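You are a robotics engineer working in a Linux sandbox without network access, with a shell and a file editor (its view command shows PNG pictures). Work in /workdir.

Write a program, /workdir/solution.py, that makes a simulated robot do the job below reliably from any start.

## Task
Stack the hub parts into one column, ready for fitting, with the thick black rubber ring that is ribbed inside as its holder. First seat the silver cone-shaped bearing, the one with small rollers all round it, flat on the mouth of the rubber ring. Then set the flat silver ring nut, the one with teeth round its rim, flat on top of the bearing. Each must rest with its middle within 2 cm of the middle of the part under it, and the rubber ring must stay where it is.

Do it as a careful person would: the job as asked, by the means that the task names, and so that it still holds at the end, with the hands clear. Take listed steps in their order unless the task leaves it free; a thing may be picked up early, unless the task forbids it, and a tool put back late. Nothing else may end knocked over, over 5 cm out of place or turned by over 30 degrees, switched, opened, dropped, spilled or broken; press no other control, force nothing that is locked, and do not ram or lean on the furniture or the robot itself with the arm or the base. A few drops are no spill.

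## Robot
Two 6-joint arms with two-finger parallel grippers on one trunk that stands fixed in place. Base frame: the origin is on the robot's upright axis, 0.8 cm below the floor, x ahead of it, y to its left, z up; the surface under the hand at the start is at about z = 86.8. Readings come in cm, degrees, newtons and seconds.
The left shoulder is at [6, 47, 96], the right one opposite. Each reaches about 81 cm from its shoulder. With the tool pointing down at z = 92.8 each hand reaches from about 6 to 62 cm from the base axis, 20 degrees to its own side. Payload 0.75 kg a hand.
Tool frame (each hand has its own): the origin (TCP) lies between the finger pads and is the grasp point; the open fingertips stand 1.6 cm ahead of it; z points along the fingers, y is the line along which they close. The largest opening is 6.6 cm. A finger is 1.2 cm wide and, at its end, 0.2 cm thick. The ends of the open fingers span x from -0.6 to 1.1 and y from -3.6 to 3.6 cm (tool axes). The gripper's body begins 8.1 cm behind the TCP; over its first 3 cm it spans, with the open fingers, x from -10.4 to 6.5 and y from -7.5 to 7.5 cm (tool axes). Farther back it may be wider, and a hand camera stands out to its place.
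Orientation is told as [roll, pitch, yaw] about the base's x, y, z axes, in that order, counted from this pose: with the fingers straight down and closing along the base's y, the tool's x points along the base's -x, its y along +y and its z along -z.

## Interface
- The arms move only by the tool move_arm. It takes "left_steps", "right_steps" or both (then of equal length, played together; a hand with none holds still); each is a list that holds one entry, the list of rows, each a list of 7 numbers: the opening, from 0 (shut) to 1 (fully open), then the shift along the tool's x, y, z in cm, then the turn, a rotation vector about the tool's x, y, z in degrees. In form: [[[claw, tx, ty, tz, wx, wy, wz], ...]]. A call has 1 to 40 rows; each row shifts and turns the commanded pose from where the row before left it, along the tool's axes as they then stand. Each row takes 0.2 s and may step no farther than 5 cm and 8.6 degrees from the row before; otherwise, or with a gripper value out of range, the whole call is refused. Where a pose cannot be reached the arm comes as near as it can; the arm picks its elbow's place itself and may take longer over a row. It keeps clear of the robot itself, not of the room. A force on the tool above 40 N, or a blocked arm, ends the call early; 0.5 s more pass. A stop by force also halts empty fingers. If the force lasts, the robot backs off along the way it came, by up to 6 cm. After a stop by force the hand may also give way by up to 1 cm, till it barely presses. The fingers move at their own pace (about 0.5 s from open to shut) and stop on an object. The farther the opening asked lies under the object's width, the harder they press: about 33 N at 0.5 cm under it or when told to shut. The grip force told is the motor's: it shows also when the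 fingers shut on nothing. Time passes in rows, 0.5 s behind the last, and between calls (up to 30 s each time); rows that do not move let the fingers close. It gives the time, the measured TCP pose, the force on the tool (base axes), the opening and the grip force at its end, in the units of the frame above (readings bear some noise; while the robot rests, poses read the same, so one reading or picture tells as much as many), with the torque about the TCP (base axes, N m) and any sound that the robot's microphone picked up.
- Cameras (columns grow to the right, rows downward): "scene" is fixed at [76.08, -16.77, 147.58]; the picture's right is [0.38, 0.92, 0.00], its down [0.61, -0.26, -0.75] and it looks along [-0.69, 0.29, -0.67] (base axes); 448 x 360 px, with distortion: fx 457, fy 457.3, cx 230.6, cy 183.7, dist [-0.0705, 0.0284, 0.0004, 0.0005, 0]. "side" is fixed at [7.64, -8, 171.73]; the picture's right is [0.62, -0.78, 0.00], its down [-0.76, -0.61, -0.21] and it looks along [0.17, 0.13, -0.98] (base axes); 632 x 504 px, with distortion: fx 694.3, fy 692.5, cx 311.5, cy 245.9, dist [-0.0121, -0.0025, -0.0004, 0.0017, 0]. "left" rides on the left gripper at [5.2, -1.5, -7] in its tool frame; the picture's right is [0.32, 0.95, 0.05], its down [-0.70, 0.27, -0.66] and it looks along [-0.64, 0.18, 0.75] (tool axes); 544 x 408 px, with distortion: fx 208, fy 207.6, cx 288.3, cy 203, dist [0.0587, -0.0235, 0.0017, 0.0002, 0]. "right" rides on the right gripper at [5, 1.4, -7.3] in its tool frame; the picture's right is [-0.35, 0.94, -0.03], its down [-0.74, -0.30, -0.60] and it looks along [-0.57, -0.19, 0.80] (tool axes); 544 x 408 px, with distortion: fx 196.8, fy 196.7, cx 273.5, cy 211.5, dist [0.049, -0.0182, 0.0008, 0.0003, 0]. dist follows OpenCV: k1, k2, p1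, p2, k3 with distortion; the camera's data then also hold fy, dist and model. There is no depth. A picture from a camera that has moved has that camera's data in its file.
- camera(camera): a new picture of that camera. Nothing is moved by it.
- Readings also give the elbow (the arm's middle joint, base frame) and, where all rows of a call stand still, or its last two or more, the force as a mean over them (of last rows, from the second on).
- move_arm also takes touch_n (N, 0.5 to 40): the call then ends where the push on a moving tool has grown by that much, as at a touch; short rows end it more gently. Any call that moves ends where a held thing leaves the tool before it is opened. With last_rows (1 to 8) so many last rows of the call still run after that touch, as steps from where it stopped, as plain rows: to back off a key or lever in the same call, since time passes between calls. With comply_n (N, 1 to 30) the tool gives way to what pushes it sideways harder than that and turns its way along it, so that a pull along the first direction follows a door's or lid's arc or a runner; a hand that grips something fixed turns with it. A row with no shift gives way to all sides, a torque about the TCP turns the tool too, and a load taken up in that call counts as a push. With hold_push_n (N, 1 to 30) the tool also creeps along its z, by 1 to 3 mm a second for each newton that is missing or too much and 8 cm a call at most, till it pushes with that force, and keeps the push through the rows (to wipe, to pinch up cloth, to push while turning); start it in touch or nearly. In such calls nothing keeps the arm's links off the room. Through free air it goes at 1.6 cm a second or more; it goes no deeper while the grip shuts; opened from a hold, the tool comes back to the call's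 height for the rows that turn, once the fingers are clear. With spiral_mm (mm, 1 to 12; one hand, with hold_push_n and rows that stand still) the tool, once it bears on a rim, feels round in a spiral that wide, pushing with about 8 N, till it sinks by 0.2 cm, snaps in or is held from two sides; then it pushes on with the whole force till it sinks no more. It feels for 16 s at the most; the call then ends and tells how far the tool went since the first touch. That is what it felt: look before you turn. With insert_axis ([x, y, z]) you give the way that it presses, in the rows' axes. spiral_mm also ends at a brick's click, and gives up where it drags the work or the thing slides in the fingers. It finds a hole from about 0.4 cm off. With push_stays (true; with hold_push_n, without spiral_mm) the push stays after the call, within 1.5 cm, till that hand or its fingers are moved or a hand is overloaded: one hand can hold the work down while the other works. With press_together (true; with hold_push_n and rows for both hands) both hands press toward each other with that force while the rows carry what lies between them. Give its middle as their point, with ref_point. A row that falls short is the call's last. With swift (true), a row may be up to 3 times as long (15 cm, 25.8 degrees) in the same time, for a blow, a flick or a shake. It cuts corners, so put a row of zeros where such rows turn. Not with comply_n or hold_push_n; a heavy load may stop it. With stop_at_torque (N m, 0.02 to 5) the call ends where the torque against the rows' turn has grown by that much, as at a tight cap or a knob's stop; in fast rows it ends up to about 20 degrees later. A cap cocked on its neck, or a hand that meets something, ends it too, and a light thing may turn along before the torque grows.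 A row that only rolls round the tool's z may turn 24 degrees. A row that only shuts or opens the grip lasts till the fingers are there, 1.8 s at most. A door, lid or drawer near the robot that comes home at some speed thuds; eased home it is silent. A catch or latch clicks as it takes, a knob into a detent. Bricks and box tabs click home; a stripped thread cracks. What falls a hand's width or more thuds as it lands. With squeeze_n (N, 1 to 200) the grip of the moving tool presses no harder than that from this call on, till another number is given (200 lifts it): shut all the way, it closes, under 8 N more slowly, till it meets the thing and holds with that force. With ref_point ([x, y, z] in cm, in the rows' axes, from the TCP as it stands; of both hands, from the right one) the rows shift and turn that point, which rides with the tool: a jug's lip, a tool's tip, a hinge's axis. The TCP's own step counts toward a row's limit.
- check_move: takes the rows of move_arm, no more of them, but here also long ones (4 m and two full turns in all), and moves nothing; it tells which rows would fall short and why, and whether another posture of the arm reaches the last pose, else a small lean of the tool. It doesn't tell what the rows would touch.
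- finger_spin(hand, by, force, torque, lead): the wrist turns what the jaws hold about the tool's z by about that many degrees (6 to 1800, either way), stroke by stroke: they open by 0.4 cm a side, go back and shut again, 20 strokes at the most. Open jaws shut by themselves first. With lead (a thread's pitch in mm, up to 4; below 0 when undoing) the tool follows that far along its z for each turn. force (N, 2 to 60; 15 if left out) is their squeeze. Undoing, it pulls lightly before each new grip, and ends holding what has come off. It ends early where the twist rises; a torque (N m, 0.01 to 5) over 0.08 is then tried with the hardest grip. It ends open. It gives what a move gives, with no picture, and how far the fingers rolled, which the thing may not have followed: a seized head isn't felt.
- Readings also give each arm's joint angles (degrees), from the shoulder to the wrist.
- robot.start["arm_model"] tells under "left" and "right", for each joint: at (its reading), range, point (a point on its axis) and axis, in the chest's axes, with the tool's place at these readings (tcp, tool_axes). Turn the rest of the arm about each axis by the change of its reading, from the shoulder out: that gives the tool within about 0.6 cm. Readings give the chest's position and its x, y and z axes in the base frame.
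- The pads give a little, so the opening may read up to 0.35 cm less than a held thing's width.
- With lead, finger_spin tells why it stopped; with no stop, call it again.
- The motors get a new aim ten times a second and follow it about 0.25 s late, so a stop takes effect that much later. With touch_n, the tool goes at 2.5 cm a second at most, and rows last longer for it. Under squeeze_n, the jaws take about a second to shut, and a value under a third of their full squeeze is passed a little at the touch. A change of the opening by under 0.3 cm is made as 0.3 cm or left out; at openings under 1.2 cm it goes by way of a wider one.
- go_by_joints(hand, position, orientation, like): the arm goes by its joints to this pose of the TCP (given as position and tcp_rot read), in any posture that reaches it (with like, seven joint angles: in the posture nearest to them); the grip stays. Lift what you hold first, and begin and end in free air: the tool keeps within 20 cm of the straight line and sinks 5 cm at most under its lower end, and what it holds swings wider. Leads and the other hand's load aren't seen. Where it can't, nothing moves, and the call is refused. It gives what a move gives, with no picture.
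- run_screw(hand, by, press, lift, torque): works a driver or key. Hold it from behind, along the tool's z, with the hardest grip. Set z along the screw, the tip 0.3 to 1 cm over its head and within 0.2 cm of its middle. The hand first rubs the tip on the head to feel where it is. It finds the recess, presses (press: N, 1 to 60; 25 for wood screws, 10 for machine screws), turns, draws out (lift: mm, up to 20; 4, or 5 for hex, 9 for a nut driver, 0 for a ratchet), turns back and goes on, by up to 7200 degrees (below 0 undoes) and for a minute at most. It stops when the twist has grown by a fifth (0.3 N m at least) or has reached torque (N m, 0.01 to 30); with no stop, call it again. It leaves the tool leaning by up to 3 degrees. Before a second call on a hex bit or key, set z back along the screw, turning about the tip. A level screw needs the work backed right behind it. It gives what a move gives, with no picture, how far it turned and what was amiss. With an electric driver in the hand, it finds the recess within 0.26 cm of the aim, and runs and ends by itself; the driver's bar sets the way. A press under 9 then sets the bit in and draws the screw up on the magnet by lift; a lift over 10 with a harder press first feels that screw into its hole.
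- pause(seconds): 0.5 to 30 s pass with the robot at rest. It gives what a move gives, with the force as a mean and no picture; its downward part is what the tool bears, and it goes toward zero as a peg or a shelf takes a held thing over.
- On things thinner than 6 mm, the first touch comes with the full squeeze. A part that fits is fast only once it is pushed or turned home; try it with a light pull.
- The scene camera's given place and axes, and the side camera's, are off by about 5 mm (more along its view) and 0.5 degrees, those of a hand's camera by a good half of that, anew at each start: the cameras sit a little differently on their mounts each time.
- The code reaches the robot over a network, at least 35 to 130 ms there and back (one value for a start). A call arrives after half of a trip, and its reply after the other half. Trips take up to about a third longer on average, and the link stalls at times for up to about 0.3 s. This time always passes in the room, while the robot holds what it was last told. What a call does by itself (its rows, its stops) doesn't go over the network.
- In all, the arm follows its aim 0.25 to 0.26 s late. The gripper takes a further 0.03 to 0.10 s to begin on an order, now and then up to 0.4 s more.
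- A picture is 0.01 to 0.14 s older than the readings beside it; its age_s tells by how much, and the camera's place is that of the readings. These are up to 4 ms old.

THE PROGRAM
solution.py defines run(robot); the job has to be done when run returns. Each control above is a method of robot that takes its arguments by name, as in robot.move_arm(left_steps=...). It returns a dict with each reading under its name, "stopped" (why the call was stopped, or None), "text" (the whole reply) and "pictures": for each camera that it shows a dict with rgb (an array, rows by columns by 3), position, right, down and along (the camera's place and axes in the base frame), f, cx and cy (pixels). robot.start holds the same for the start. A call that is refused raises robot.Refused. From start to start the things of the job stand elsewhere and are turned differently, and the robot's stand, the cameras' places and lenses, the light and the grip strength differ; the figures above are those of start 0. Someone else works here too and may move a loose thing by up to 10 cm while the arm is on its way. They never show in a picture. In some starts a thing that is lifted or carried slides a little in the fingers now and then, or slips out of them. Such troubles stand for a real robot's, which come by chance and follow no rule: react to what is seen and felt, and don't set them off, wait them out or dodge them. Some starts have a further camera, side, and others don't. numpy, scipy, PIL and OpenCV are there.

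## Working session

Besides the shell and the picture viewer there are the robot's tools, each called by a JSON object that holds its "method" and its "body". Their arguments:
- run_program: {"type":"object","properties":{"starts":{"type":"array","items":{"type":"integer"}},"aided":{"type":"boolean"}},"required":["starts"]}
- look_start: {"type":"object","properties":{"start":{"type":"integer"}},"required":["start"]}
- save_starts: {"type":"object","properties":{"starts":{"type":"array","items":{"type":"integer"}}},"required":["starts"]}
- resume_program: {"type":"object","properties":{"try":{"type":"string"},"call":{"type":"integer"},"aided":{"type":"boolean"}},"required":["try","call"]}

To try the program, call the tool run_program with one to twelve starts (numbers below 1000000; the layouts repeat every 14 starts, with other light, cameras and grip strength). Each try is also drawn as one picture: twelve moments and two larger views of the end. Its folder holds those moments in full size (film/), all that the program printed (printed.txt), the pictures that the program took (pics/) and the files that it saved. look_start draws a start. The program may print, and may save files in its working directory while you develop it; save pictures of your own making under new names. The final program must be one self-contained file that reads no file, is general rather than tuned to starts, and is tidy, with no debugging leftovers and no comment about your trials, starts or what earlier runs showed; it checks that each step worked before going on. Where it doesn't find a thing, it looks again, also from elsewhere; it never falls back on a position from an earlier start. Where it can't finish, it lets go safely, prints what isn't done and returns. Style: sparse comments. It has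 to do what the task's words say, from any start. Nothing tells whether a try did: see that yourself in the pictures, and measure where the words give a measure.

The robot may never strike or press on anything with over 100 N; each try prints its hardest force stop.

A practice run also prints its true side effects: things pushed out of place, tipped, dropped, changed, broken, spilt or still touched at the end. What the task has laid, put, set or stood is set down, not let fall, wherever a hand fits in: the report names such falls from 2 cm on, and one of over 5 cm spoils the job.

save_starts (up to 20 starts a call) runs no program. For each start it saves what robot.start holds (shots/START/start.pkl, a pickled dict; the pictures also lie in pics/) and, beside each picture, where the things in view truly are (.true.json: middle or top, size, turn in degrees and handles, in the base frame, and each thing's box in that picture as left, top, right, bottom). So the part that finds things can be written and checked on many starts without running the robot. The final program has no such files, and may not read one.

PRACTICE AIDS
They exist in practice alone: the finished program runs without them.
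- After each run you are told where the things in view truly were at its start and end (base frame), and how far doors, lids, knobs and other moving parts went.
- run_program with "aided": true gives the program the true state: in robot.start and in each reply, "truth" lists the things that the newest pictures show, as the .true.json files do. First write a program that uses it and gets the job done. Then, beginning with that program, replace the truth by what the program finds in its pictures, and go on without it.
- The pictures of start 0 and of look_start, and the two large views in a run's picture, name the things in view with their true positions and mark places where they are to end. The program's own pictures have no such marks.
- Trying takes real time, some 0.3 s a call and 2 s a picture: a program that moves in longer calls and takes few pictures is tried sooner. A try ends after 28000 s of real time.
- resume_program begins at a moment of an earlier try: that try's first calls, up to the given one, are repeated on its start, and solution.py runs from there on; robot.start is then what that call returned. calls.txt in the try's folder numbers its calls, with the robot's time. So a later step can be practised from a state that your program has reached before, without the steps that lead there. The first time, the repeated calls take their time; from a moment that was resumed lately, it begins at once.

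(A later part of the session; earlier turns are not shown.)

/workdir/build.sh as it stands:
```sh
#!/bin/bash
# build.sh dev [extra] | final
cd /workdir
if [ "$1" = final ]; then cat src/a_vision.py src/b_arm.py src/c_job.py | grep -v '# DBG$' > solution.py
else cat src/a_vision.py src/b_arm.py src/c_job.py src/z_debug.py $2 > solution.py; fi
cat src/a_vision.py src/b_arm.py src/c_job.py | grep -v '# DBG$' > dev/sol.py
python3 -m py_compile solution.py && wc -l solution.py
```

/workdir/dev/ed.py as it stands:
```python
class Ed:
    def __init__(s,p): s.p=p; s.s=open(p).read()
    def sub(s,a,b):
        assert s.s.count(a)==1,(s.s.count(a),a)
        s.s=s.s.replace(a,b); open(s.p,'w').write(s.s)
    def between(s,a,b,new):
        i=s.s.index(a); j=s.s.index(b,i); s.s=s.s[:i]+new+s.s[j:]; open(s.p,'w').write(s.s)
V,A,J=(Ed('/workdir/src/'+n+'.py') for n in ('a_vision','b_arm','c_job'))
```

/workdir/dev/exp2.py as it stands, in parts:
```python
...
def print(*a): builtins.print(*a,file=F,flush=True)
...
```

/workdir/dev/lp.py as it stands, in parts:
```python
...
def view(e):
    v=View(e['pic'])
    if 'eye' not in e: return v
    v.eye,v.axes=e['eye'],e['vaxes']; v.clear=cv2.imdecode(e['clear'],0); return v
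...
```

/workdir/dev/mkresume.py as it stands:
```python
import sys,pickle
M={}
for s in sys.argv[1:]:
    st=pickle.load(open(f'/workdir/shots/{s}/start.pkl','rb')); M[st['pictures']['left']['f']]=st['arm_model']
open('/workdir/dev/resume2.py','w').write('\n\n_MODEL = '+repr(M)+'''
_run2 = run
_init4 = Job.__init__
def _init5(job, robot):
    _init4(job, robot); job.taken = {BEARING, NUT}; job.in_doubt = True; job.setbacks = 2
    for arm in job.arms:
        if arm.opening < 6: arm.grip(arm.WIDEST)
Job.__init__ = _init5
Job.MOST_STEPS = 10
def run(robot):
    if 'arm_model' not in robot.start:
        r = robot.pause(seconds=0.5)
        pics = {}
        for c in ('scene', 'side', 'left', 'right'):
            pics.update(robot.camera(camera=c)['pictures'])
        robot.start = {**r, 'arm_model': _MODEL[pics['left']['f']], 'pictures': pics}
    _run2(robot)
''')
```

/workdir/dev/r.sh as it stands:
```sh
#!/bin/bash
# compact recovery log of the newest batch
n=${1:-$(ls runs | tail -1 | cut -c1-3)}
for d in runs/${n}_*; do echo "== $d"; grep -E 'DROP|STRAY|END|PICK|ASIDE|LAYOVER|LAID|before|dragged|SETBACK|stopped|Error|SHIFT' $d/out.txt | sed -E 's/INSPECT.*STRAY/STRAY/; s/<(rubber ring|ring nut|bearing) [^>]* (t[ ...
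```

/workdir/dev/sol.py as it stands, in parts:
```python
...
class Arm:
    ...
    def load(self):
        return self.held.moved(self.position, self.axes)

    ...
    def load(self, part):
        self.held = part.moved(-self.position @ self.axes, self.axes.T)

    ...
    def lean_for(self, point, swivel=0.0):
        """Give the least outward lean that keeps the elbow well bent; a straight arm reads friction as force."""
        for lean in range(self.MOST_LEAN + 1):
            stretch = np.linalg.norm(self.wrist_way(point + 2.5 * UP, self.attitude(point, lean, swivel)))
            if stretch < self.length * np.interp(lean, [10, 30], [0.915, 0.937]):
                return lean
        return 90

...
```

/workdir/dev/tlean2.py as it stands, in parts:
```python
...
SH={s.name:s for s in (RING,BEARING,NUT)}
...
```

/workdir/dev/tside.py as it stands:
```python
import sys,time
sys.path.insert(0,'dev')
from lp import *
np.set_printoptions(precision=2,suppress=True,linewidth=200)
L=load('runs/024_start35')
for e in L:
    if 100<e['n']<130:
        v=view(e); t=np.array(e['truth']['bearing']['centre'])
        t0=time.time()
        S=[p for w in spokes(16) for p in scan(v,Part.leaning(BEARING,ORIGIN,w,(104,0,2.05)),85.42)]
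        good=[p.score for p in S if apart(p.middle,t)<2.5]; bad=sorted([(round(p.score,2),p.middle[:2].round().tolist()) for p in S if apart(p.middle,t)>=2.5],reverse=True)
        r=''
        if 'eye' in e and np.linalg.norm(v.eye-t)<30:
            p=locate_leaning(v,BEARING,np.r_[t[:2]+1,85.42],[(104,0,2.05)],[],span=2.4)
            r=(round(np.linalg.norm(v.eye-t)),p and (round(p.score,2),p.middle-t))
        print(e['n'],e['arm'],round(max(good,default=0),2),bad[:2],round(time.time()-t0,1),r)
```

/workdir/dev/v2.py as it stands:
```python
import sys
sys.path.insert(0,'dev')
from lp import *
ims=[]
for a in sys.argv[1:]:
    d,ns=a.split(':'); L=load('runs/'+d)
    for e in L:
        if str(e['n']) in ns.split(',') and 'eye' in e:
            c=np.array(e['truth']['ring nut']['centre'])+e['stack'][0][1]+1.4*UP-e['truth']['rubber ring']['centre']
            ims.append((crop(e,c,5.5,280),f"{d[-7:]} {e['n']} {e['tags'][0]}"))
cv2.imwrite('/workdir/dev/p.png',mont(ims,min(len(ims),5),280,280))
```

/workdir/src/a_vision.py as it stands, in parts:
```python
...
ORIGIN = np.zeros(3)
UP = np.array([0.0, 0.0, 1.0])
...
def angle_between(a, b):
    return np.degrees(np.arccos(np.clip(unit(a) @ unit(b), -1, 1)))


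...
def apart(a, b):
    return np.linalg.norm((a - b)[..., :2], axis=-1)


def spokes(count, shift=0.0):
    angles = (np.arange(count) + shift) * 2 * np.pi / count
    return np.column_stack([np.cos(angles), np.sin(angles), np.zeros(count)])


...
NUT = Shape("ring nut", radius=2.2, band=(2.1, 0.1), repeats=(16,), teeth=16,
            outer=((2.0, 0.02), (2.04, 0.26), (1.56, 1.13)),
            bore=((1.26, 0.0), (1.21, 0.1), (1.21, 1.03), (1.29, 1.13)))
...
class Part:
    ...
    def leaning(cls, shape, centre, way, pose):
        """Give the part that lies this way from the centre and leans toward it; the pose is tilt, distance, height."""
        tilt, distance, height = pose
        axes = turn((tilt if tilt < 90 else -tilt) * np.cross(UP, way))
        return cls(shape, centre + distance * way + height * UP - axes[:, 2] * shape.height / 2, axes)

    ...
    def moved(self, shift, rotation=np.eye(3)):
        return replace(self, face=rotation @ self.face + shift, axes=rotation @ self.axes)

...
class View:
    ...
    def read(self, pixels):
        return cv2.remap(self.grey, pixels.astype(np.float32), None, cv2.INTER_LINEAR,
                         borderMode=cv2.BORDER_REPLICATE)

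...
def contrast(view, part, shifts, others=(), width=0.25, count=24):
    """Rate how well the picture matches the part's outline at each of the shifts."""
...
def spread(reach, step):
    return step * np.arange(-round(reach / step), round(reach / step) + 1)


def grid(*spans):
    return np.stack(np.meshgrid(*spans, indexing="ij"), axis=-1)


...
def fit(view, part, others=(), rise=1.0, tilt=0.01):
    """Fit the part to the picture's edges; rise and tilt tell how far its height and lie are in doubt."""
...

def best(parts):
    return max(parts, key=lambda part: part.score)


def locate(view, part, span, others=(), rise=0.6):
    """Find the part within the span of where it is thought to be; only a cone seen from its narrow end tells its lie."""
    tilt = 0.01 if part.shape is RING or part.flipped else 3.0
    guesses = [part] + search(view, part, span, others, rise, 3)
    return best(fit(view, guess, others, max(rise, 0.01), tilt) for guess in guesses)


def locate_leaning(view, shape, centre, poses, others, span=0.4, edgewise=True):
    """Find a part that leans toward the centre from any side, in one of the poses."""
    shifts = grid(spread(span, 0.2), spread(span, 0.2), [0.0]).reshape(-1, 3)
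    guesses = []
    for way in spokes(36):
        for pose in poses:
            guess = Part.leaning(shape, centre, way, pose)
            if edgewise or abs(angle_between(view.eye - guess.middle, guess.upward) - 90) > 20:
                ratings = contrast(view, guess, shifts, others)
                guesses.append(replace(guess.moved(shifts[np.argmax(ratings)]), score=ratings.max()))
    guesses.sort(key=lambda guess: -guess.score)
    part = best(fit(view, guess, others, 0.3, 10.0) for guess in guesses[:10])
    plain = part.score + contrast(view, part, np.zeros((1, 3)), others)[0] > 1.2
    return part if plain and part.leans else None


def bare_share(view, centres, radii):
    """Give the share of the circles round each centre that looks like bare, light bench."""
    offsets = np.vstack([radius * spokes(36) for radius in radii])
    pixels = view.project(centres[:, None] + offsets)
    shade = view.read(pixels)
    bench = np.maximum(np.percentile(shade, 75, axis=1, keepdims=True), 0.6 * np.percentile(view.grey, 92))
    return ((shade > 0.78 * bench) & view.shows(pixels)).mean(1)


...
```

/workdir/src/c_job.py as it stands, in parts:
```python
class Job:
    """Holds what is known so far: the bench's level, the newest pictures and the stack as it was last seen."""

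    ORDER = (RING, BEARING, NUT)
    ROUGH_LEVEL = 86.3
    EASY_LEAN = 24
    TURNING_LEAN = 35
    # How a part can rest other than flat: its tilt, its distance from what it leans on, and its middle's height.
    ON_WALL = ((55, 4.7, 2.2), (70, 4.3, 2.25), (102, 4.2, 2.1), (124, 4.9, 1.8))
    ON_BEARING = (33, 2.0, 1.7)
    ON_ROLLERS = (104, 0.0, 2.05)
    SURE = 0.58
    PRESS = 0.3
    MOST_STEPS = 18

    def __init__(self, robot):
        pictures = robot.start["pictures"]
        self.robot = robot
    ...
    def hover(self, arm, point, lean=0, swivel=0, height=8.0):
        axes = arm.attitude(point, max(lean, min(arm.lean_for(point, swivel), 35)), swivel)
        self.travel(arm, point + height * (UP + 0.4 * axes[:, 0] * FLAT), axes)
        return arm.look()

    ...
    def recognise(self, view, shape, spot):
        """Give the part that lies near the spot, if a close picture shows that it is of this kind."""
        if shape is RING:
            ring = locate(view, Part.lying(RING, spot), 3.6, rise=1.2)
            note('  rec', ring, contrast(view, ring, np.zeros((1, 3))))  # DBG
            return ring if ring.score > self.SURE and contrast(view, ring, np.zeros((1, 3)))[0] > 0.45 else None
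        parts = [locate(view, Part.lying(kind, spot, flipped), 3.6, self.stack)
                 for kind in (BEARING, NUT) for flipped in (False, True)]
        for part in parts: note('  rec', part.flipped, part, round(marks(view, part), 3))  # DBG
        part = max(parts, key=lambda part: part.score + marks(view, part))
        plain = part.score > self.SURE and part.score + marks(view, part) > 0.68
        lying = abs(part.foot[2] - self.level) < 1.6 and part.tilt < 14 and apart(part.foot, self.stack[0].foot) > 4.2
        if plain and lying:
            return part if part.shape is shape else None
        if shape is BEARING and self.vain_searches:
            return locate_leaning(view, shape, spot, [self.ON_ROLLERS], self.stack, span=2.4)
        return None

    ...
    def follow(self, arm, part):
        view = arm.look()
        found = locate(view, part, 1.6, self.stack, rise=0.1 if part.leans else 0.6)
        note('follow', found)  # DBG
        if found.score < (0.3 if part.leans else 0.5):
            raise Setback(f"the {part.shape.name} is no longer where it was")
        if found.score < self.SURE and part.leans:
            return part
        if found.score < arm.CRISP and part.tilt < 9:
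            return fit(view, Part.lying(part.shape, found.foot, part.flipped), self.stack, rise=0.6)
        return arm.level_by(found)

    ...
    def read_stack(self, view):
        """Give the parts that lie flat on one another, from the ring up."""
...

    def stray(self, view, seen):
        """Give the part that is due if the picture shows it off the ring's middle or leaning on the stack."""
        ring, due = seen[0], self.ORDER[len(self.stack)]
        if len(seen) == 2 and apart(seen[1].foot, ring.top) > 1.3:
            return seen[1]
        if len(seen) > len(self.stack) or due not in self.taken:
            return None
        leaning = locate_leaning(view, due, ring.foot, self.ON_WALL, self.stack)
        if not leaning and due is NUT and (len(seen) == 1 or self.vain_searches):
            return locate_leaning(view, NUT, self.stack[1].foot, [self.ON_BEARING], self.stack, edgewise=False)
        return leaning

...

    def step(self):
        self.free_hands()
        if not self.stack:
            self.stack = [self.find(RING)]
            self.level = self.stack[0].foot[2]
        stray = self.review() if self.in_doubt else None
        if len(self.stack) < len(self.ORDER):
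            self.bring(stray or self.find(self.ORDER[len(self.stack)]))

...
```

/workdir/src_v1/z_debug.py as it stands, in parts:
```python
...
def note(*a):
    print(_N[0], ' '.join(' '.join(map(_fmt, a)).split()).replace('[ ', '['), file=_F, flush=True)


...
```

{"method": "resume_program", "body": {"try": "018_start31", "call": 153, "aided": true}}

```text
start 31: the program crashed; ended at 260 s after 78 calls; force stops 0; side effects: ring nut is still touched; picture: runs/030_start31/film.png
truly, at the start (base frame, cm): taper roller bearing middle [38.5, 14.7, 87.3], turned 11.0 degrees; ribbed rubber ring middle [37.1, 2.0, 88.0], turned 80.0 degrees; toothed ring nut middle [52.9, -5.4, 87.1], turned 83.0 degrees; push-fit air connector middle [65.1, -14.7, 87.9], turned 166.0 degrees; rusty mounting plate middle [65.2, -8.2, 87.2], turned -58.0 degrees; long guard bracket middle [63.2, 7.8, 87.5], turned -142.0 degrees; bolt gauge block middle [54.6, -41.4, 89.1], turned -92.0 degrees; rusty stud hook middle [67.0, 15.4, 87.7], turned -159.0 degrees; adjustable link rod middle [67.5, 4.5, 87.6], turned 130.0 degrees; stepped clamp middle [70.1, 22.7, 87.2], turned 30.0 degrees; air tube middle [72.5, -22.2, 87.1]; grey mounting plate middle [73.7, -0.3, 87.4], turned 56.0 degrees
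truly, at the end (base frame, cm): taper roller bearing middle [36.1, 1.6, 90.4], turned 7.0 degrees; ribbed rubber ring middle [36.1, 1.6, 88.0], turned 84.0 degrees; toothed ring nut middle [37.0, 0.0, 92.6], turned 5.0 degrees; long guard bracket middle [63.2, 7.8, 87.5], turned -142.0 degrees; rusty mounting plate middle [65.2, -8.2, 87.2], turned -58.0 degrees; adjustable link rod middle [67.5, 4.5, 87.6], turned 130.0 degrees; push-fit air connector middle [65.1, -14.7, 87.9], turned 166.0 degrees; rusty stud hook middle [67.0, 15.4, 87.7], turned -159.0 degrees; grey mounting plate middle [73.7, -0.3, 87.4], turned 56.0 degrees; rod end middle [72.8, 8.9, 87.3], turned 130.0 degrees; stepped clamp middle [70.1, 22.7, 87.2], turned 30.0 degrees; parts scale middle [67.3, 50.6, 87.5], turned -89.0 degrees; long link strap middle [77.9, -5.5, 86.7], turned -151.0 degrees; air tube middle [72.5, -22.2, 87.1]; slide clip middle [77.0, 16.5, 87.0], turned -137.0 degrees; long link strap middle [79.8, -7.5, 86.7], turned 35.0 degrees
truly, parts that move: parts scale tare button slides from 0 (shut) to 2 (open) mm: -0 at the start, -0 to -0 on the way, -0 at the end
Setback: the ring nut is nowhere to be seen
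Setback: the fingers do not get down beside the ring nut
Traceback (most recent call last):
  File "solution.py", line 1290, in run
    _run2(robot)
    ~~~~~^^^^^^^
  File "solution.py", line 1266, in run
    _run(_Spy(robot))
    ~~~~^^^^^^^^^^^^^
  File "solution.py", line 1185, in run
    Job(robot).work()
    ~~~~~~~~~~~~~~~^^
  File "solution.py", line 1167, in work
    self.step()
    ~~~~~~~~~^^
  File "solution.py", line 1134, in step
    self.bring(stray or self.find(self.ORDER[len(self.stack)]))
    ~~~~~~~~~~^^^^^^^^^^^^^^^^^^^^^^^^^^^^^^^^^^^^^^^^^^^^^^^^^
  File "solution.py", line 1074, in bring
    self.put_aside(arm)
    ~~~~~~~~~~~~~~^^^^^
  File "solution.py", line 1045, in put_aside
    spot, _ = self.free_spot(arm, arm.level_lean(arm.shoulder))
              ~~~~~~~~~~~~~~^^^^^^^^^^^^^^^^^^^^^^^^^^^^^^^^^^^
  File "solution.py", line 1005, in free_spot
    bare = self.bareness(spots, 7)
  File "solution.py", line 1000, in bareness
    return np.max([bare_share(view, spots, range(1, reach + 1)) for view in self.views], axis=0)
           ~~~~~~^^^^^^^^^^^^^^^^^^^^^^^^^^^^^^^^^^^^^^^^^^^^^^^^^^^^^^^^^^^^^^^^^^^^^^^^^^^^^^^
ValueError: zero-size array to reduction operation maximum which has no identity
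```

{"method": "resume_program", "body": {"try": "018_start34", "call": 161, "aided": true}}

```text
start 34: the program ran to its end; ended at 360 s after 122 calls; force stops 0; side effects: none; picture: runs/031_start34/film.png
truly, at the start (base frame, cm): taper roller bearing middle [38.7, 28.5, 87.5], turned 72.0 degrees; ribbed rubber ring middle [38.0, 13.8, 88.1], turned 153.0 degrees; toothed ring nut middle [47.4, 8.9, 87.3], turned 88.0 degrees; rusty stud hook middle [57.4, 21.7, 87.9], turned -119.0 degrees; rusty mounting plate middle [61.1, -2.0, 87.4], turned -55.0 degrees; push-fit air connector middle [61.3, -8.5, 88.1], turned 169.0 degrees; stepped clamp middle [61.5, 29.9, 87.4], turned -1.0 degrees; adjustable link rod middle [62.6, 10.8, 87.7], turned 133.0 degrees; long guard bracket middle [60.1, 14.3, 87.6], turned -141.0 degrees; parts scale middle [59.2, 55.9, 87.6], turned -95.0 degrees; grey mounting plate middle [69.6, 7.0, 87.6], turned 71.0 degrees
truly, at the end (base frame, cm): taper roller bearing middle [38.0, 13.7, 90.0], turned -70.0 degrees; ribbed rubber ring middle [38.0, 13.8, 88.1], turned 153.0 degrees; toothed ring nut middle [36.9, 17.9, 88.7], turned 11.0 degrees; bolt gauge block middle [57.2, -37.8, 89.2], turned -87.0 degrees; rusty stud hook middle [57.4, 21.7, 87.9], turned -119.0 degrees; sorting tray middle [57.8, -51.3, 88.5], turned -85.0 degrees; stepped clamp middle [61.5, 29.9, 87.4], turned -1.0 degrees; parts scale middle [59.2, 55.9, 87.6], turned -95.0 degrees; sorting tray middle [68.2, -37.3, 88.5], turned -89.0 degrees; long guard bracket middle [60.1, 14.3, 87.6], turned -141.0 degrees; six by twenty hex bolt middle [68.6, -34.0, 87.5], turned -75.0 degrees; channel bracket middle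 [70.4, 37.8, 88.6], turned 88.0 degrees; six by twenty hex bolt middle [70.9, -34.0, 87.5], turned 95.0 degrees; axle bolt middle [60.9, -63.7, 89.7], turned -87.0 degrees; slide clip middle [69.6, 23.8, 87.2], turned -143.0 degrees; sorting tray middle [68.8, -50.8, 88.5], turned -87.0 degrees
truly, parts that move: parts scale tare button slides from 0 (shut) to 2 (open) mm: -0 at the start, -0 to -0 on the way, -0 at the end
Setback: the bearing is nowhere to be seen
Setback: the bearing is no longer where it was
Setback: the bearing is no longer where it was
Setback: the bearing is no longer where it was
Setback: the bearing is no longer where it was
Setback: the bearing is no longer where it was
Setback: the bearing is no longer where it was
Setback: the bearing is no longer where it was
Setback: the bearing is no longer where it was
Setback: the bearing is no longer where it was
Not done: the bearing is not seen on the stack.
Not done: the ring nut is not seen on the stack.
```

```bash
cd /workdir && sed -i "s/if 'arm_model' not in robot.start:/if 'scene' not in robot.start.get('pictures', {}):/" dev/mkresume.py && python3 dev/mkresume.py 2 5 36 16 31 33 34 35 && ./build.sh dev dev/resume2.py; python3 - <<'E'
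import pickle,numpy as np
seen=set()
for e,n in pickle.load(open('/workdir/dev/lean_cases.pkl','rb')):
    t=e['truth']; k=(e['dir'],n,t[n]['tilt'])
    if k not in seen:
        seen.add(k); r=np.subtract(t[n]['centre'],t['rubber ring']['centre'])
        print(*k,e['n'],'bearing',t['bearing']['tilt'],(r+[0,0,1.4]).round(1))
E
W=700 dev/r.sh 028;W=700 dev/r.sh 029; W=700 dev/r.sh 030; grep -E 'leads|rec' runs/029_start36/out.txt | head -12 | cut -c1-150
```

```text
1290 solution.py
runs/016_start16 ring nut 138 274 bearing 1 [ 1.4 -1.8  4.3]
runs/016_start28 bearing 59 42 bearing 59 [-0.2  4.7  2.3]
runs/016_start31 ring nut 138 150 bearing 1 [ 1.9 -1.2  4.2]
runs/016_start31 ring nut 122 206 bearing 0 [ 0.1 -0.5  3. ]
runs/016_start33 bearing 59 47 bearing 59 [2.2 4.  2.3]
runs/018_start16 ring nut 100 148 bearing 1 [ 2.3 -3.4  2. ]
runs/018_start31 ring nut 141 153 bearing 1 [ 2.  -1.2  4.2]
runs/018_start31 ring nut 128 164 bearing 1 [ 1.7 -4.7  1.5]
runs/018_start33 ring nut 55 245 bearing 167 [ 0.  -4.8  2.1]
runs/018_start34 ring nut 104 161 bearing 169 [-1.1  4.1  2. ]
runs/018_start34 ring nut 125 172 bearing 169 [-3.7  3.5  1.7]
runs/018_start35 ring nut 62 267 bearing 165 [ 0.6 -4.4  2.1]
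runs/020_start35 bearing 63 42 bearing 63 [-4.5  0.   2.3]
runs/023_start33 bearing 64 38 bearing 64 [2.2 3.8 2.3]
runs/027_start2 ring nut 62 137 bearing 2 [ 0.2 -4.4  2.2]
runs/027_start36 ring nut 33 167 bearing 1 [-0.4 -1.9  4.5]
runs/027_start5 ring nut 63 129 bearing 1 [-2.5 -3.6  2.2]
== runs/028_start2
35 SB nut is nowhere to be seen|39 STRAY t62|39 PICK right t62 19 30|59 Traceback (most recent call last): File "solution.py", line 1266, i
== runs/029_start36
23 SB rubber ring is nowhere to be seen|44 SB rubber ring is nowhere to be seen|76 SB nut is nowhere to be seen|78 STRAY t33|78 PICK left t33 0 120|98 Traceback (most recent call last): File "solution.py", line 1266, i
== runs/030_start31
32 SB nut is nowhere to be seen|36 STRAY t141|36 PICK right t141 31 60|56 SB fingers do not get down beside the nut|63 STRAY t122|63 PICK right t122 21 70|78 Traceback (most recent call last): File "solution.py", line 1266, i
0 leads rubber ring
3 leads rubber ring
5 leads rubber ring ([36.7, 13.5], 0.64)
7 rec <rubber ring [36.48 13.44 86.09] tilt [-0. 0.] sc 0.82 d [-0.22 0.44 -0.01] t0> [0.42]
11 leads rubber ring
14 leads rubber ring
17 leads rubber ring
20 leads rubber ring ([35.9, 13.5], 0.62)
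23 leads rubber ring
23 leads rubber ring
24 leads rubber ring
26 leads rubber ring ([36.7, 13.5], 0.64)
```

```bash
cd /workdir && PYTHONPATH=dev python3 - <<'E'
from ed import *
J.sub('ON_BEARING = (33, 2.0, 1.7)','ON_BEARING = ((33, 2.0, 1.7), (139, 2.3, 1.45))')
J.sub('[self.ON_BEARING]','self.ON_BEARING')
J.sub('''            return ring if ring.score > self.SURE and contrast(view, ring, np.zeros((1, 3)))[0] > 0.45 else None''','''            dark = contrast(view, ring, np.zeros((1, 3)))[0] > (0.33 if self.taken else 0.45)
            return ring if ring.score > self.SURE and dark else None''')
E
./build.sh dev dev/resume2.py; grep -v ' go [lr]' runs/030_start31/out.txt | awk '$1>=33' | grep -E 'INSPECT|follow|touched|gripped|ring <' | sed -E 's/<(rubber ring|ring nut|bearing) \[[^]]*\]/</g; s/INSPECT . <[^>]*>/INS/' | cut -c1-120;  python3 dev/v2.py 030_start31:36,39,41,43,45,56,63,66,68,70,74
```

```text
1291 solution.py
36 ring < tilt [-0. -0.] sc 0.82 d [-0.31 0.21 -0.19] t0> None
36 INS [0.05 -0.1 0. ] STRAY < tilt [43.4 -18.6] sc 0.77 d [1.89 0.56 -2.15] t141>
39 ring < tilt [0. -0.] sc 0.60 d [-0.44 0.5 -0.95] t0> None
41 follow < tilt [40.8 -24.1] sc 0.36 d [-0.03 -0.12 -2.69] t143>
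43 follow < tilt [44.4 -24.4] sc 0.51 d [1.01 0.89 -2.72] t161>
45 follow < tilt [46.5 -27.9] sc 0.55 d [1.37 0.7 -2.32] t159>
56 follow < tilt [43.5 -22.7] sc 0.48 d [1.69 0.42 -1.98] t154>
56 touched [0.23 0.22 -0.14] 2.34 skew [0. 0. 0.]
60 ring < tilt [-0. 0.] sc 0.61 d [-0.54 -1.1 0.53] t0> None
60 INS
63 ring < tilt [-0. 0.] sc 0.86 d [-0.42 -1.74 0.4 ] t0> None
63 INS STRAY < tilt [22.1 -28.5] sc 0.75 d [-0.53 -1.52 1.14] t122>
66 ring < tilt [0. -0.] sc 0.73 d [-0. 0.04 0.32] t0> None
68 follow < tilt [29.5 -31.6] sc 0.49 d [0.64 -0.87 1.42] t122>
70 follow < tilt [19.9 -28.4] sc 0.56 d [0.64 0.7 1.19] t122>
72 follow < tilt [22.4 -29.2] sc 0.44 d [0.97 0.71 1.02] t122>
75 follow < tilt [20.2 -30.4] sc 0.42 d [1.04 0.33 1.04] t122>
75 touched [-0. -0.18 0. ] -0.39 skew [0. 0. 0.]
76 gripped -0.3 0.2 4.15
```

View /workdir/dev/p.png

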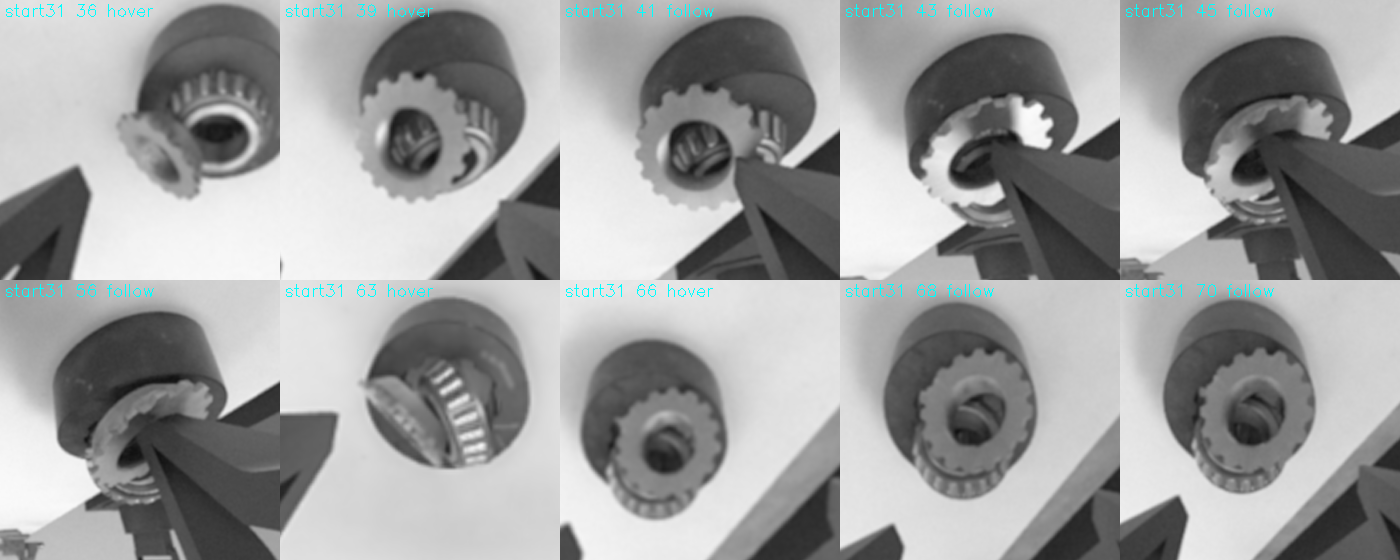

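```bash
cd /workdir && cat > dev/tlean4.py <<'E'
import sys,os
sys.path.insert(0,'dev')
from tlean2 import *
def two(c):
    e,n=c; v=view(e); s=SH[n]; t=e['truth'][n]
    st=[Part(SH[a],f,x) for a,f,x in e['stack']][:2]
    r=locate(v,st[0],2.6,st[1:],rise=0.8); st=[p.moved(r.face-st[0].face) for p in st]
    rel=np.array(t['centre'])-e['truth']['rubber ring']['centre']+1.4*UP
    o=f"{e['dir'][5:]} {e['n']} t{t['tilt']} h{rel[2]:.1f} ring {r.score:.2f}"
    for c,P in ((st[0].foot,Job.ON_WALL),(st[1].foot,Job.ON_BEARING)):
        p=locate_leaning(v,s,c,P,st)
        if p: q=p.middle-st[0].foot
        o+=f" | sc {p.score:.2f} c {contrast(v,p,np.zeros((1,3)),st)[0]:.2f} d {np.linalg.norm(q-rel):.1f} f{int(p.flipped)} r{np.hypot(*q[:2]):.1f} h{q[2]:.1f} v{angle_between(v.eye-p.middle,p.upward):3.0f}" if p else ' | '+' '*43
    return o
if __name__=='__main__':
    C=[c for c in pickle.load(open('dev/lean_cases.pkl','rb')) if c[1]=='ring nut' and c[0]['tags'][0]=='hover' and c[0]['truth']['bearing']['tilt']<10 and len(c[0]['stack'])>1]
    for o in Pool(2).map(two,C): print(o[4:])
E
OMP_NUM_THREADS=1 python3 dev/tlean4.py
```

```text
start16 274 t138 h4.3 ring 0.69 |                                             |                                            
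start16 277 t138 h4.3 ring 0.68 | sc 0.56 c 0.82 d 5.2 f1 r4.8 h1.2 v103 |                                            
start16 302 t138 h4.3 ring 0.92 | sc 0.94 c 0.56 d 2.7 f1 r4.1 h2.4 v 92 |                                            
start16 305 t138 h4.3 ring 0.84 | sc 0.88 c 0.60 d 3.6 f1 r4.8 h1.8 v 91 |                                            
start16 333 t138 h4.3 ring 0.58 |                                             |                                            
start16 336 t138 h4.3 ring 0.67 | sc 0.50 c 0.85 d 4.2 f1 r4.4 h1.7 v100 |                                            
start31 150 t138 h4.2 ring 0.68 | sc 0.82 c 0.63 d 3.9 f0 r4.6 h1.4 v 85 | sc 0.83 c 0.69 d 0.1 f1 r2.2 h4.3 v 67
start31 153 t138 h4.2 ring 0.71 |                                             | sc 0.78 c 0.61 d 0.1 f1 r2.2 h4.3 v 64
start31 160 t138 h4.2 ring 0.78 |                                             |                                            
start31 163 t138 h4.2 ring 0.89 | sc 0.74 c 0.80 d 3.7 f1 r4.5 h1.6 v 95 | sc 0.89 c 0.75 d 0.2 f1 r2.2 h4.4 v 76
start31 206 t122 h3.0 ring 0.98 |                                             |                                            
start16 148 t100 h2.0 ring 0.81 |                                             |                                            
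start16 151 t100 h2.0 ring 0.80 | sc 0.68 c 0.57 d 0.3 f0 r4.2 h1.9 v 86 |                                            
start16 179 t100 h2.0 ring 0.89 |                                             |                                            
start16 182 t100 h2.0 ring 0.95 | sc 0.56 c 0.99 d 0.7 f1 r3.7 h2.6 v113 |                                            
start16 209 t100 h2.0 ring 0.72 | sc 0.86 c 0.35 d 1.8 f1 r4.4 h2.5 v 87 |                                            
start16 212 t100 h2.0 ring 0.79 | sc 0.53 c 0.75 d 1.0 f1 r3.7 h2.5 v104 |                                            
start16 237 t100 h2.0 ring 0.94 | sc 0.59 c 0.97 d 0.7 f1 r3.7 h2.6 v110 |                                            
start16 240 t100 h2.0 ring 0.95 | sc 0.55 c 0.86 d 0.7 f1 r3.8 h2.6 v110 |                                            
start16 268 t100 h2.0 ring 0.74 | sc 0.94 c 0.61 d 0.4 f1 r4.1 h2.1 v 90 |                                            
start31 153 t141 h4.2 ring 0.67 | sc 0.88 c 0.66 d 3.7 f0 r4.6 h1.7 v 83 | sc 0.75 c 0.63 d 0.1 f1 r2.3 h4.3 v 66
start31 156 t141 h4.2 ring 0.69 | sc 0.81 c 0.63 d 3.2 f0 r4.2 h2.0 v 81 | sc 0.68 c 0.58 d 0.2 f1 r2.4 h4.1 v 62
start31 164 t128 h1.5 ring 0.86 | sc 0.73 c 0.55 d 0.4 f1 r4.8 h1.8 v 59 | sc 0.71 c 0.52 d 6.1 f0 r2.2 h3.0 v 80
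start31 167 t128 h1.5 ring 0.80 |                                             | sc 0.70 c 0.57 d 7.1 f0 r1.4 h5.0 v 73
start31 198 t128 h1.5 ring 0.97 | sc 1.00 c 0.74 d 0.3 f1 r5.2 h1.3 v 93 | sc 0.70 c 0.58 d 6.2 f0 r1.5 h5.8 v 73
start31 238 t128 h1.5 ring 0.95 | sc 1.00 c 0.65 d 0.2 f1 r5.1 h1.4 v 92 |                                            
start31 275 t128 h1.5 ring 0.95 | sc 1.00 c 0.74 d 0.2 f1 r5.1 h1.4 v 93 |                                            
start31 308 t128 h1.5 ring 0.78 |                                             |                                            
start31 311 t128 h1.5 ring 0.80 |                                             |                                            
start2 137 t62 h2.2 ring 0.87 | sc 0.69 c 0.69 d 0.3 f0 r4.4 h2.2 v 47 |                                            
start2 140 t62 h2.2 ring 0.82 |                                             |                                            
start2 155 t62 h2.2 ring 0.77 | sc 0.76 c 0.63 d 0.4 f0 r4.5 h1.9 v 62 |                                            
start2 158 t62 h2.2 ring 0.79 |                                             |                                            
start36 167 t33 h4.5 ring 0.84 |                                             | sc 0.77 c 0.65 d 1.5 f0 r1.6 h5.7 v 58
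start36 170 t33 h4.5 ring 0.85 |                                             | sc 0.69 c 0.54 d 2.1 f0 r1.0 h5.1 v 74
start36 172 t33 h4.5 ring 0.77 |                                             | sc 0.73 c 0.67 d 0.2 f0 r2.0 h4.3 v 64
start36 202 t33 h4.5 ring 0.80 |                                             | sc 0.74 c 0.73 d 0.4 f1 r2.2 h4.7 v 28
start36 206 t33 h4.5 ring 0.96 |                                             | sc 0.71 c 0.77 d 0.7 f1 r1.4 h4.0 v 19
start5 129 t63 h2.2 ring 0.79 |                                             |                                            
start5 132 t63 h2.2 ring 0.88 |                                             |                                            
start5 134 t63 h2.2 ring 0.74 | sc 0.79 c 0.53 d 0.3 f0 r4.5 h2.3 v 71 |                                            
start5 172 t63 h2.2 ring 0.79 |                                             |                                            
```

```bash
cd /workdir && PYTHONPATH=dev python3 - <<'E'
from ed import *
V.between('def locate_leaning(','def bare_share','''def locate_leaning(sights, shape, poses, span=0.4):
    """Find a part that leans from any side toward a centre; each sight is a view, that centre and the other parts."""
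    shifts = grid(spread(span, 0.2), spread(span, 0.2), [0.0]).reshape(-1, 3)

    def placed(way, pose):
        for view, centre, others in sights:
            part = Part.leaning(shape, centre, way, pose)
            ratings = contrast(view, part, shifts, others)
            yield replace(part.moved(shifts[np.argmax(ratings)]), score=ratings.max())

    def fitted(parts):
        for (view, _, others), rough in zip(sights, parts):
            part = fit(view, rough, others, 0.1, 3.0)
            yield replace(part, score=(part.score + contrast(view, part, ORIGIN[None], others)[0]) / 2)

    def rating(parts):
        return np.mean([part.score for part in parts])

    guesses = sorted((list(placed(way, pose)) for way, pose in product(spokes(36), poses)), key=rating)
    parts = max((list(fitted(parts)) for parts in guesses[-10:]), key=rating)
    return replace(parts[-1], score=rating(parts))


''')
V.s=V.s.replace('np.zeros((1, 3))','ORIGIN[None]'); V.sub('def best(','def best(')
J.s=J.s.replace('np.zeros((1, 3))','ORIGIN[None]'); J.sub('((33, 2.0, 1.7), (139, 2.3, 1.45))','((33, 2.0, 4.5), (139, 2.3, 4.25))')
E
./build.sh dev dev/resume2.py; cat > dev/tlean5.py <<'E'
import sys,os
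sys.path.insert(0,'dev')
from tlean2 import *
def groups():
    G=[]
    man={'016_start16':[(274,302,336)],'016_start31':[(150,160,163)],'018_start16':[(148,179,212),(182,209,240)],'018_start31':[(164,198,311)],'027_start2':[(137,140,155)],'020_start35':[(42,45)],'023_start33':[(38,41)]}
    for d in sorted(glob.glob('runs/0*')):
        if d[5:] not in man and d[5:8]<'023' or d[5:8]=='031': continue
        L=[e for e in load(d) if 'eye' in e]
        for ns in man.get(d[5:],[]): G.append([e for e in L if e['n'] in ns])
        run=[];k=0
        for e in L:
            if e['tags'][:2]==['hover','review']: run.append(e)
            else: run=[]
            if len(run)==3:
                k+=1
                if k<=2: G.append(run)
                run=[]
    return G
def three(g):
    S=[]
    for e in g:
        v=view(e); st=[Part(SH[a],f,x) for a,f,x in e['stack']][:2]
        r=locate(v,st[0],2.6,st[1:],rise=0.8); st=[p.moved(r.face-st[0].face) for p in st]
        S.append((v,st[0].foot,st))
    s=Job.ORDER[len(st)]; t=e['truth'][s.name]
    rel=np.array(t['centre'])-e['truth']['rubber ring']['centre']+1.4*UP
    p=locate_leaning(S,s,Job.ON_WALL+Job.ON_BEARING*(s is NUT)); q=p.middle-st[0].foot
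    return (20<t['tilt']<160 and np.hypot(*rel[:2])<6, -p.score, f"{e['dir'][5:]} {e['n']} {s.name[-3:]} t{t['tilt']} r{np.hypot(*rel[:2]):.1f} h{rel[2]:.1f} | sc {p.score:.2f} d {np.linalg.norm(q-rel):.1f} f{int(p.flipped)} r{np.hypot(*q[:2]):.1f} h{q[2]:.1f}")
if __name__=='__main__':
    if not os.path.exists('dev/groups.pkl'): pickle.dump(groups(),open('dev/groups.pkl','wb'))
    R=sorted(Pool(2).map(three,pickle.load(open('dev/groups.pkl','rb'))))
    N=[r for r in R if not r[0]]
    for o in N[:7]+[r for r in R if r[0]]: print(o[0],o[2])
    print(len(N))
E
OMP_NUM_THREADS=1 python3 dev/tlean5.py
```

```text
1298 solution.py
False 027_start5 195 nut t180 r7.9 h0.5 | sc 0.56 d 9.9 f0 r1.7 h5.0
False 024_start34 213 nut t180 r12.3 h0.6 | sc 0.55 d 12.1 f0 r1.7 h4.9
False 023_start34 113 nut t1 r8.6 h3.9 | sc 0.55 d 7.1 f0 r1.6 h4.7
False 020_start35 215 nut t180 r8.8 h0.5 | sc 0.55 d 10.6 f0 r2.3 h4.8
False 027_start31 119 nut t180 r11.7 h0.5 | sc 0.54 d 14.0 f0 r1.6 h4.8
False 026_start4 80 nut t0 r19.4 h0.6 | sc 0.54 d 20.1 f0 r1.2 h4.5
False 026_start1 75 nut t0 r22.9 h0.6 | sc 0.53 d 24.8 f0 r2.1 h4.6
True 023_start33 41 ing t64 r4.4 h2.3 | sc 0.79 d 0.3 f0 r4.3 h2.3
True 020_start35 45 ing t63 r4.5 h2.3 | sc 0.75 d 0.2 f0 r4.3 h2.2
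True 016_start31 163 nut t138 r2.2 h4.2 | sc 0.72 d 0.2 f1 r2.2 h4.3
True 018_start31 311 nut t128 r5.0 h1.5 | sc 0.68 d 0.4 f1 r4.8 h1.8
True 027_start2 216 nut t62 r4.4 h2.2 | sc 0.68 d 0.5 f0 r4.3 h2.5
True 018_start16 240 nut t100 r4.1 h2.0 | sc 0.68 d 0.2 f1 r4.0 h2.2
True 027_start36 172 nut t33 r1.9 h4.5 | sc 0.65 d 0.1 f0 r2.0 h4.4
True 027_start2 155 nut t62 r4.4 h2.2 | sc 0.61 d 0.4 f0 r4.5 h2.4
True 018_start16 212 nut t100 r4.1 h2.0 | sc 0.60 d 0.4 f1 r4.2 h2.1
True 018_start31 164 nut t128 r5.0 h1.5 | sc 0.59 d 4.7 f0 r1.6 h4.3
True 016_start16 336 nut t138 r2.3 h4.3 | sc 0.59 d 3.1 f1 r3.4 h2.3
True 027_start5 134 nut t63 r4.4 h2.2 | sc 0.53 d 4.2 f0 r2.0 h4.6
26
```

```bash
cd /workdir && python3 - <<'E'
s=open('dev/tlean5.py').read()
i=s.index("    p=locate_leaning(S"); j=s.index("if __name__")
s=s[:i]+'''    o=f"{e['dir'][5:]} {e['n']} {s.name[-3:]} t{t['tilt']} h{rel[2]:.1f}"; sc=[]
    for P in (Job.ON_WALL,Job.ON_BEARING[:1],Job.ON_BEARING[1:])[:3 if s is NUT else 1]:
        p=locate_leaning(S,s,P); q=p.middle-st[0].foot; sc.append(p.score)
        o+=f" | sc {p.score:.2f} d {np.linalg.norm(q-rel):.1f} f{int(p.flipped)}"
    return (20<t['tilt']<160 and np.hypot(*rel[:2])<6, (sc+[0,0])[:3], o)
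if __name__=='__main__':
    R=sorted(Pool(2).map(three,pickle.load(open('dev/groups.pkl','rb'))))
    print(np.sort(np.array([r[1] for r in R if not r[0]]),axis=0)[-6:].T)
    for o in R:
        if o[0]: print(o[2])
'''
open('dev/tlean6.py','w').write(s)
E
OMP_NUM_THREADS=1 python3 dev/tlean6.py
```

```text
[[0.33 0.33 0.34 0.34 0.38 0.4 ]
 [0.54 0.54 0.55 0.55 0.55 0.56]
 [0.49 0.49 0.5  0.51 0.51 0.51]]
018_start31 164 nut t128 h1.5 | sc 0.37 d 6.0 f1 | sc 0.59 d 4.7 f0 | sc 0.62 d 4.3 f1
027_start36 172 nut t33 h4.5 | sc 0.37 d 2.9 f0 | sc 0.65 d 0.1 f0 | sc 0.53 d 0.9 f1
016_start31 163 nut t138 h4.2 | sc 0.42 d 2.4 f0 | sc 0.61 d 0.3 f0 | sc 0.72 d 0.2 f1
027_start5 134 nut t63 h2.2 | sc 0.57 d 0.4 f1 | sc 0.54 d 3.7 f0 | sc 0.53 d 3.0 f1
016_start16 336 nut t138 h4.3 | sc 0.59 d 3.1 f1 | sc 0.56 d 0.3 f0 | sc 0.53 d 0.7 f1
018_start16 212 nut t100 h2.0 | sc 0.60 d 0.4 f1 | sc 0.52 d 6.0 f0 | sc 0.46 d 4.6 f1
027_start2 155 nut t62 h2.2 | sc 0.61 d 0.4 f0 | sc 0.51 d 4.6 f0 | sc 0.52 d 3.1 f1
018_start16 240 nut t100 h2.0 | sc 0.68 d 0.2 f1 | sc 0.50 d 3.8 f0 | sc 0.49 d 5.5 f1
027_start2 216 nut t62 h2.2 | sc 0.68 d 0.5 f0 | sc 0.51 d 5.9 f0 | sc 0.49 d 4.0 f1
018_start31 311 nut t128 h1.5 | sc 0.68 d 0.4 f1 | sc 0.55 d 4.9 f0 | sc 0.47 d 7.0 f1
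020_start35 45 ing t63 h2.3 | sc 0.75 d 0.2 f0
023_start33 41 ing t64 h2.3 | sc 0.79 d 0.3 f0
```

```bash
cd /workdir && PYTHONPATH=dev python3 - <<'E'
from ed import *
J.between('    def stray(','    def step(','''    def stray(self, sights, seen):
        """Give the part that is due if the pictures show it off the ring's middle or leaning on the stack."""
        due = self.ORDER[len(self.stack)]
        if len(seen) == 2 and apart(seen[1].foot, seen[0].top) > 1.3:
            return seen[1]
        if len(seen) > len(self.stack) or due not in self.taken:
            return None
        parts = [locate_leaning(sights, due, self.ON_WALL)]
        if due is NUT:
            # The bare bearing looks a little like a nut that leans on it.
            part = locate_leaning(sights, NUT, self.ON_BEARING)
            parts.append(replace(part, score=part.score - 0.1))
        return best(parts) if best(parts).score > (0.43 if self.vain_searches else 0.5) else None

    def review(self):
        """See from close by which parts sit well on the ring; give one that rests on it and has to be set anew."""
        arms = sorted(self.arms, key=lambda arm: (arm.lean_for(self.stack[0].top) > 30, arm.parked))
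        arm, readings, sights = arms[self.vain_searches % 2], [], []
        for height, swivel in ((5.0, 0), (7.0, 45), (7.0, -45)):
            view = self.hover(arm, self.stack[0].top, swivel=swivel, height=height)
            readings.append(self.read_stack(view))
            sights.append((view, self.stack[0].foot, self.stack))
            if len(readings[-1]) > len(self.stack):
                break
        seen = max(readings, key=len)
        stray = self.stray(sights, seen)
        note('INSPECT', len(seen), seen[-1], seen[-1].foot - seen[-2].top if len(seen) > 1 else '', 'STRAY' if stray else '', stray or '')  # DBG
        self.stack = self.stack[:self.ORDER.index(stray.shape)] if stray else seen
        self.in_doubt = False
        return stray

''')
J.sub('''            return locate_leaning(view, shape, spot, [self.ON_ROLLERS], self.stack, span=2.4)
''','''            part = locate_leaning([(view, spot, self.stack)], shape, [self.ON_ROLLERS], span=2.4)
            return part if part.score > self.SURE else None
''')
J.sub('(0.3 if part.leans else 0.5)','(0.38 if part.leans else 0.5)')
E
./build.sh dev dev/resume2.py; sed -i 's/p=locate_leaning(v,BEARING,np.r_\[t\[:2\]+1,85.42\],\[(104,0,2.05)\],\[\],span=2.4)/p=locate_leaning([(v,np.r_[t[:2]+1,85.42],[])],BEARING,[(104,0,2.05)],span=2.4)/; s/spokes(16)/spokes(1)/; s/024_start35/025_start35/; s/100<e\[.n.\]<130/30<e["n"]<50/' dev/tside.py; python3 dev/tside.py | sed 's/np.float[0-9]*//g' | grep array | cut -c1-200
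```

```text
1303 solution.py
33 left 0.5 [((0.4), [38.0, 4.0]), ((0.27), [60.0, -43.0])] 0.5 (19, ((0.74), array([-0.27,  0.11, -0.17])))
35 left 0 [((0.51), [48.0, -55.0]), ((0.44), [48.0, -23.0])] 0.5 (26, ((0.52), array([-0.35, -0.94, -0.03])))
46 right 0.55 [((0.39), [57.0, 33.0]), ((0.35), [61.0, 37.0])] 0.6 (22, ((0.87), array([-0.19, -0.22, -0.16])))
48 right 0.54 [((0.41), [57.0, 40.0]), ((0.39), [44.0, -25.0])] 0.6 (17, ((0.91), array([-0.16, -0.2 , -0.13])))
```

{"method": "resume_program", "body": {"try": "027_start2", "call": 137, "aided": true}}

```text
start 2: the program ran to its end; ended at 515 s after 280 calls; force stops 0; side effects: none; picture: runs/032_start2/film.png
truly, at the start (base frame, cm): taper roller bearing middle [40.1, 15.7, 87.6], turned -34.0 degrees; ribbed rubber ring middle [41.5, 3.4, 88.3], turned 47.0 degrees; toothed ring nut middle [41.6, -7.4, 87.4], turned 126.0 degrees; rusty stud hook middle [61.7, 19.1, 88.0], turned -113.0 degrees; push-fit air connector middle [64.6, -12.2, 88.2], turned 170.0 degrees; rusty mounting plate middle [64.2, -5.7, 87.5], turned -54.0 degrees; long guard bracket middle [62.9, 10.6, 87.8], turned -140.0 degrees; bolt gauge block middle [59.6, -40.1, 89.4], turned -92.0 degrees; stepped clamp middle [68.8, 29.7, 87.5], turned -11.0 degrees; adjustable link rod middle [65.5, 7.1, 87.9], turned 134.0 degrees; air tube middle [72.6, -19.1, 87.4]; slide clip middle [72.3, 20.2, 87.4], turned -142.0 degrees; rod end middle [70.4, 12.0, 87.6], turned 134.0 degrees; parts scale middle [61.7, 53.2, 87.8], turned -85.0 degrees
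truly, at the end (base frame, cm): taper roller bearing middle [41.3, 3.2, 90.4], turned 1.0 degrees; ribbed rubber ring middle [41.4, 3.5, 88.3], turned 48.0 degrees; toothed ring nut middle [41.5, 3.3, 91.7], turned -6.0 degrees; bolt gauge block middle [59.6, -40.1, 89.4], turned -92.0 degrees; rusty stud hook middle [61.7, 19.1, 88.0], turned -113.0 degrees; sorting tray middle [61.8, -55.0, 88.6], turned -85.0 degrees; stepped clamp middle [68.8, 29.7, 87.5], turned -11.0 degrees; sorting tray middle [71.9, -40.9, 88.6], turned -89.0 degrees; push-fit air connector middle [64.6, -12.2, 88.2], turned 170.0 degrees; long guard bracket middle [62.9, 10.6, 87.8], turned -140.0 degrees
truly, parts that move: parts scale tare button slides from 0 (shut) to 2 (open) mm: -0 at the start, -0 to -0 on the way, -0 at the end
Setback: the ring nut is nowhere to be seen
Setback: stopped in row 3 (right hand): the held thing left the tool; the commanded pose is now the measured one
Setback: the ring nut is no longer where it was
Setback: the ring nut is no longer where it was
Setback: the ring nut is no longer where it was
Setback: the ring nut is no longer where it was
Setback: the ring nut left the fingers
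Done: the bearing sits on the rubber ring, and the ring nut on the bearing.
```

{"method": "resume_program", "body": {"try": "027_start36", "call": 167, "aided": true}}

```text
start 36: the program ran to its end; ended at 467 s after 225 calls; force stops 0; side effects: none; picture: runs/033_start36/film.png
truly, at the start (base frame, cm): taper roller bearing middle [28.4, 24.1, 86.8], turned 35.0 degrees; ribbed rubber ring middle [36.7, 13.1, 87.5], turned -61.0 degrees; toothed ring nut middle [44.3, -12.5, 86.6], turned 166.0 degrees; rusty stud hook middle [60.0, 19.6, 87.2], turned -126.0 degrees; parts scale tare button middle [55.2, 43.2, 88.0], slid to -0.0 (shut 0.0, open 0.2); long guard bracket middle [61.7, 11.5, 87.0], turned -138.0 degrees; adjustable link rod middle [64.4, 8.2, 87.1], turned 137.0 degrees; stepped clamp middle [68.2, 27.5, 86.7], turned 22.0 degrees; rusty mounting plate middle [63.7, -4.7, 86.7], turned -51.0 degrees; push-fit air connector middle [64.4, -11.2, 87.4], turned 173.0 degrees; rod end middle [69.2, 13.2, 86.8], turned 137.0 degrees; parts scale middle [57.5, 53.2, 87.0], turned -46.0 degrees; slide clip middle [71.9, 21.0, 86.6], turned -162.0 degrees
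truly, at the end (base frame, cm): taper roller bearing middle [36.8, 13.0, 89.6], turned 37.0 degrees; ribbed rubber ring middle [36.7, 13.0, 87.5], turned -62.0 degrees; toothed ring nut middle [37.0, 12.9, 90.9], turned 1.0 degrees; bolt gauge block middle [62.0, -40.7, 88.6], turned -84.0 degrees; parts scale middle [57.5, 53.2, 87.0], turned -46.0 degrees; rusty stud hook middle [60.0, 19.6, 87.2], turned -126.0 degrees; sorting tray middle [63.4, -54.1, 87.8], turned -82.0 degrees; stepped clamp middle [68.2, 27.5, 86.7], turned 22.0 degrees; long guard bracket middle [61.7, 11.5, 87.0], turned -138.0 degrees; sorting tray middle [73.0, -39.5, 87.8], turned -86.0 degrees
truly, parts that move: parts scale tare button slides from 0 (shut) to 2 (open) mm: -0 at the start, -0 to -0 on the way, -0 at the end
Setback: the ring nut is nowhere to be seen
Setback: the ring nut left the fingers
Done: the bearing sits on the rubber ring, and the ring nut on the bearing.
```

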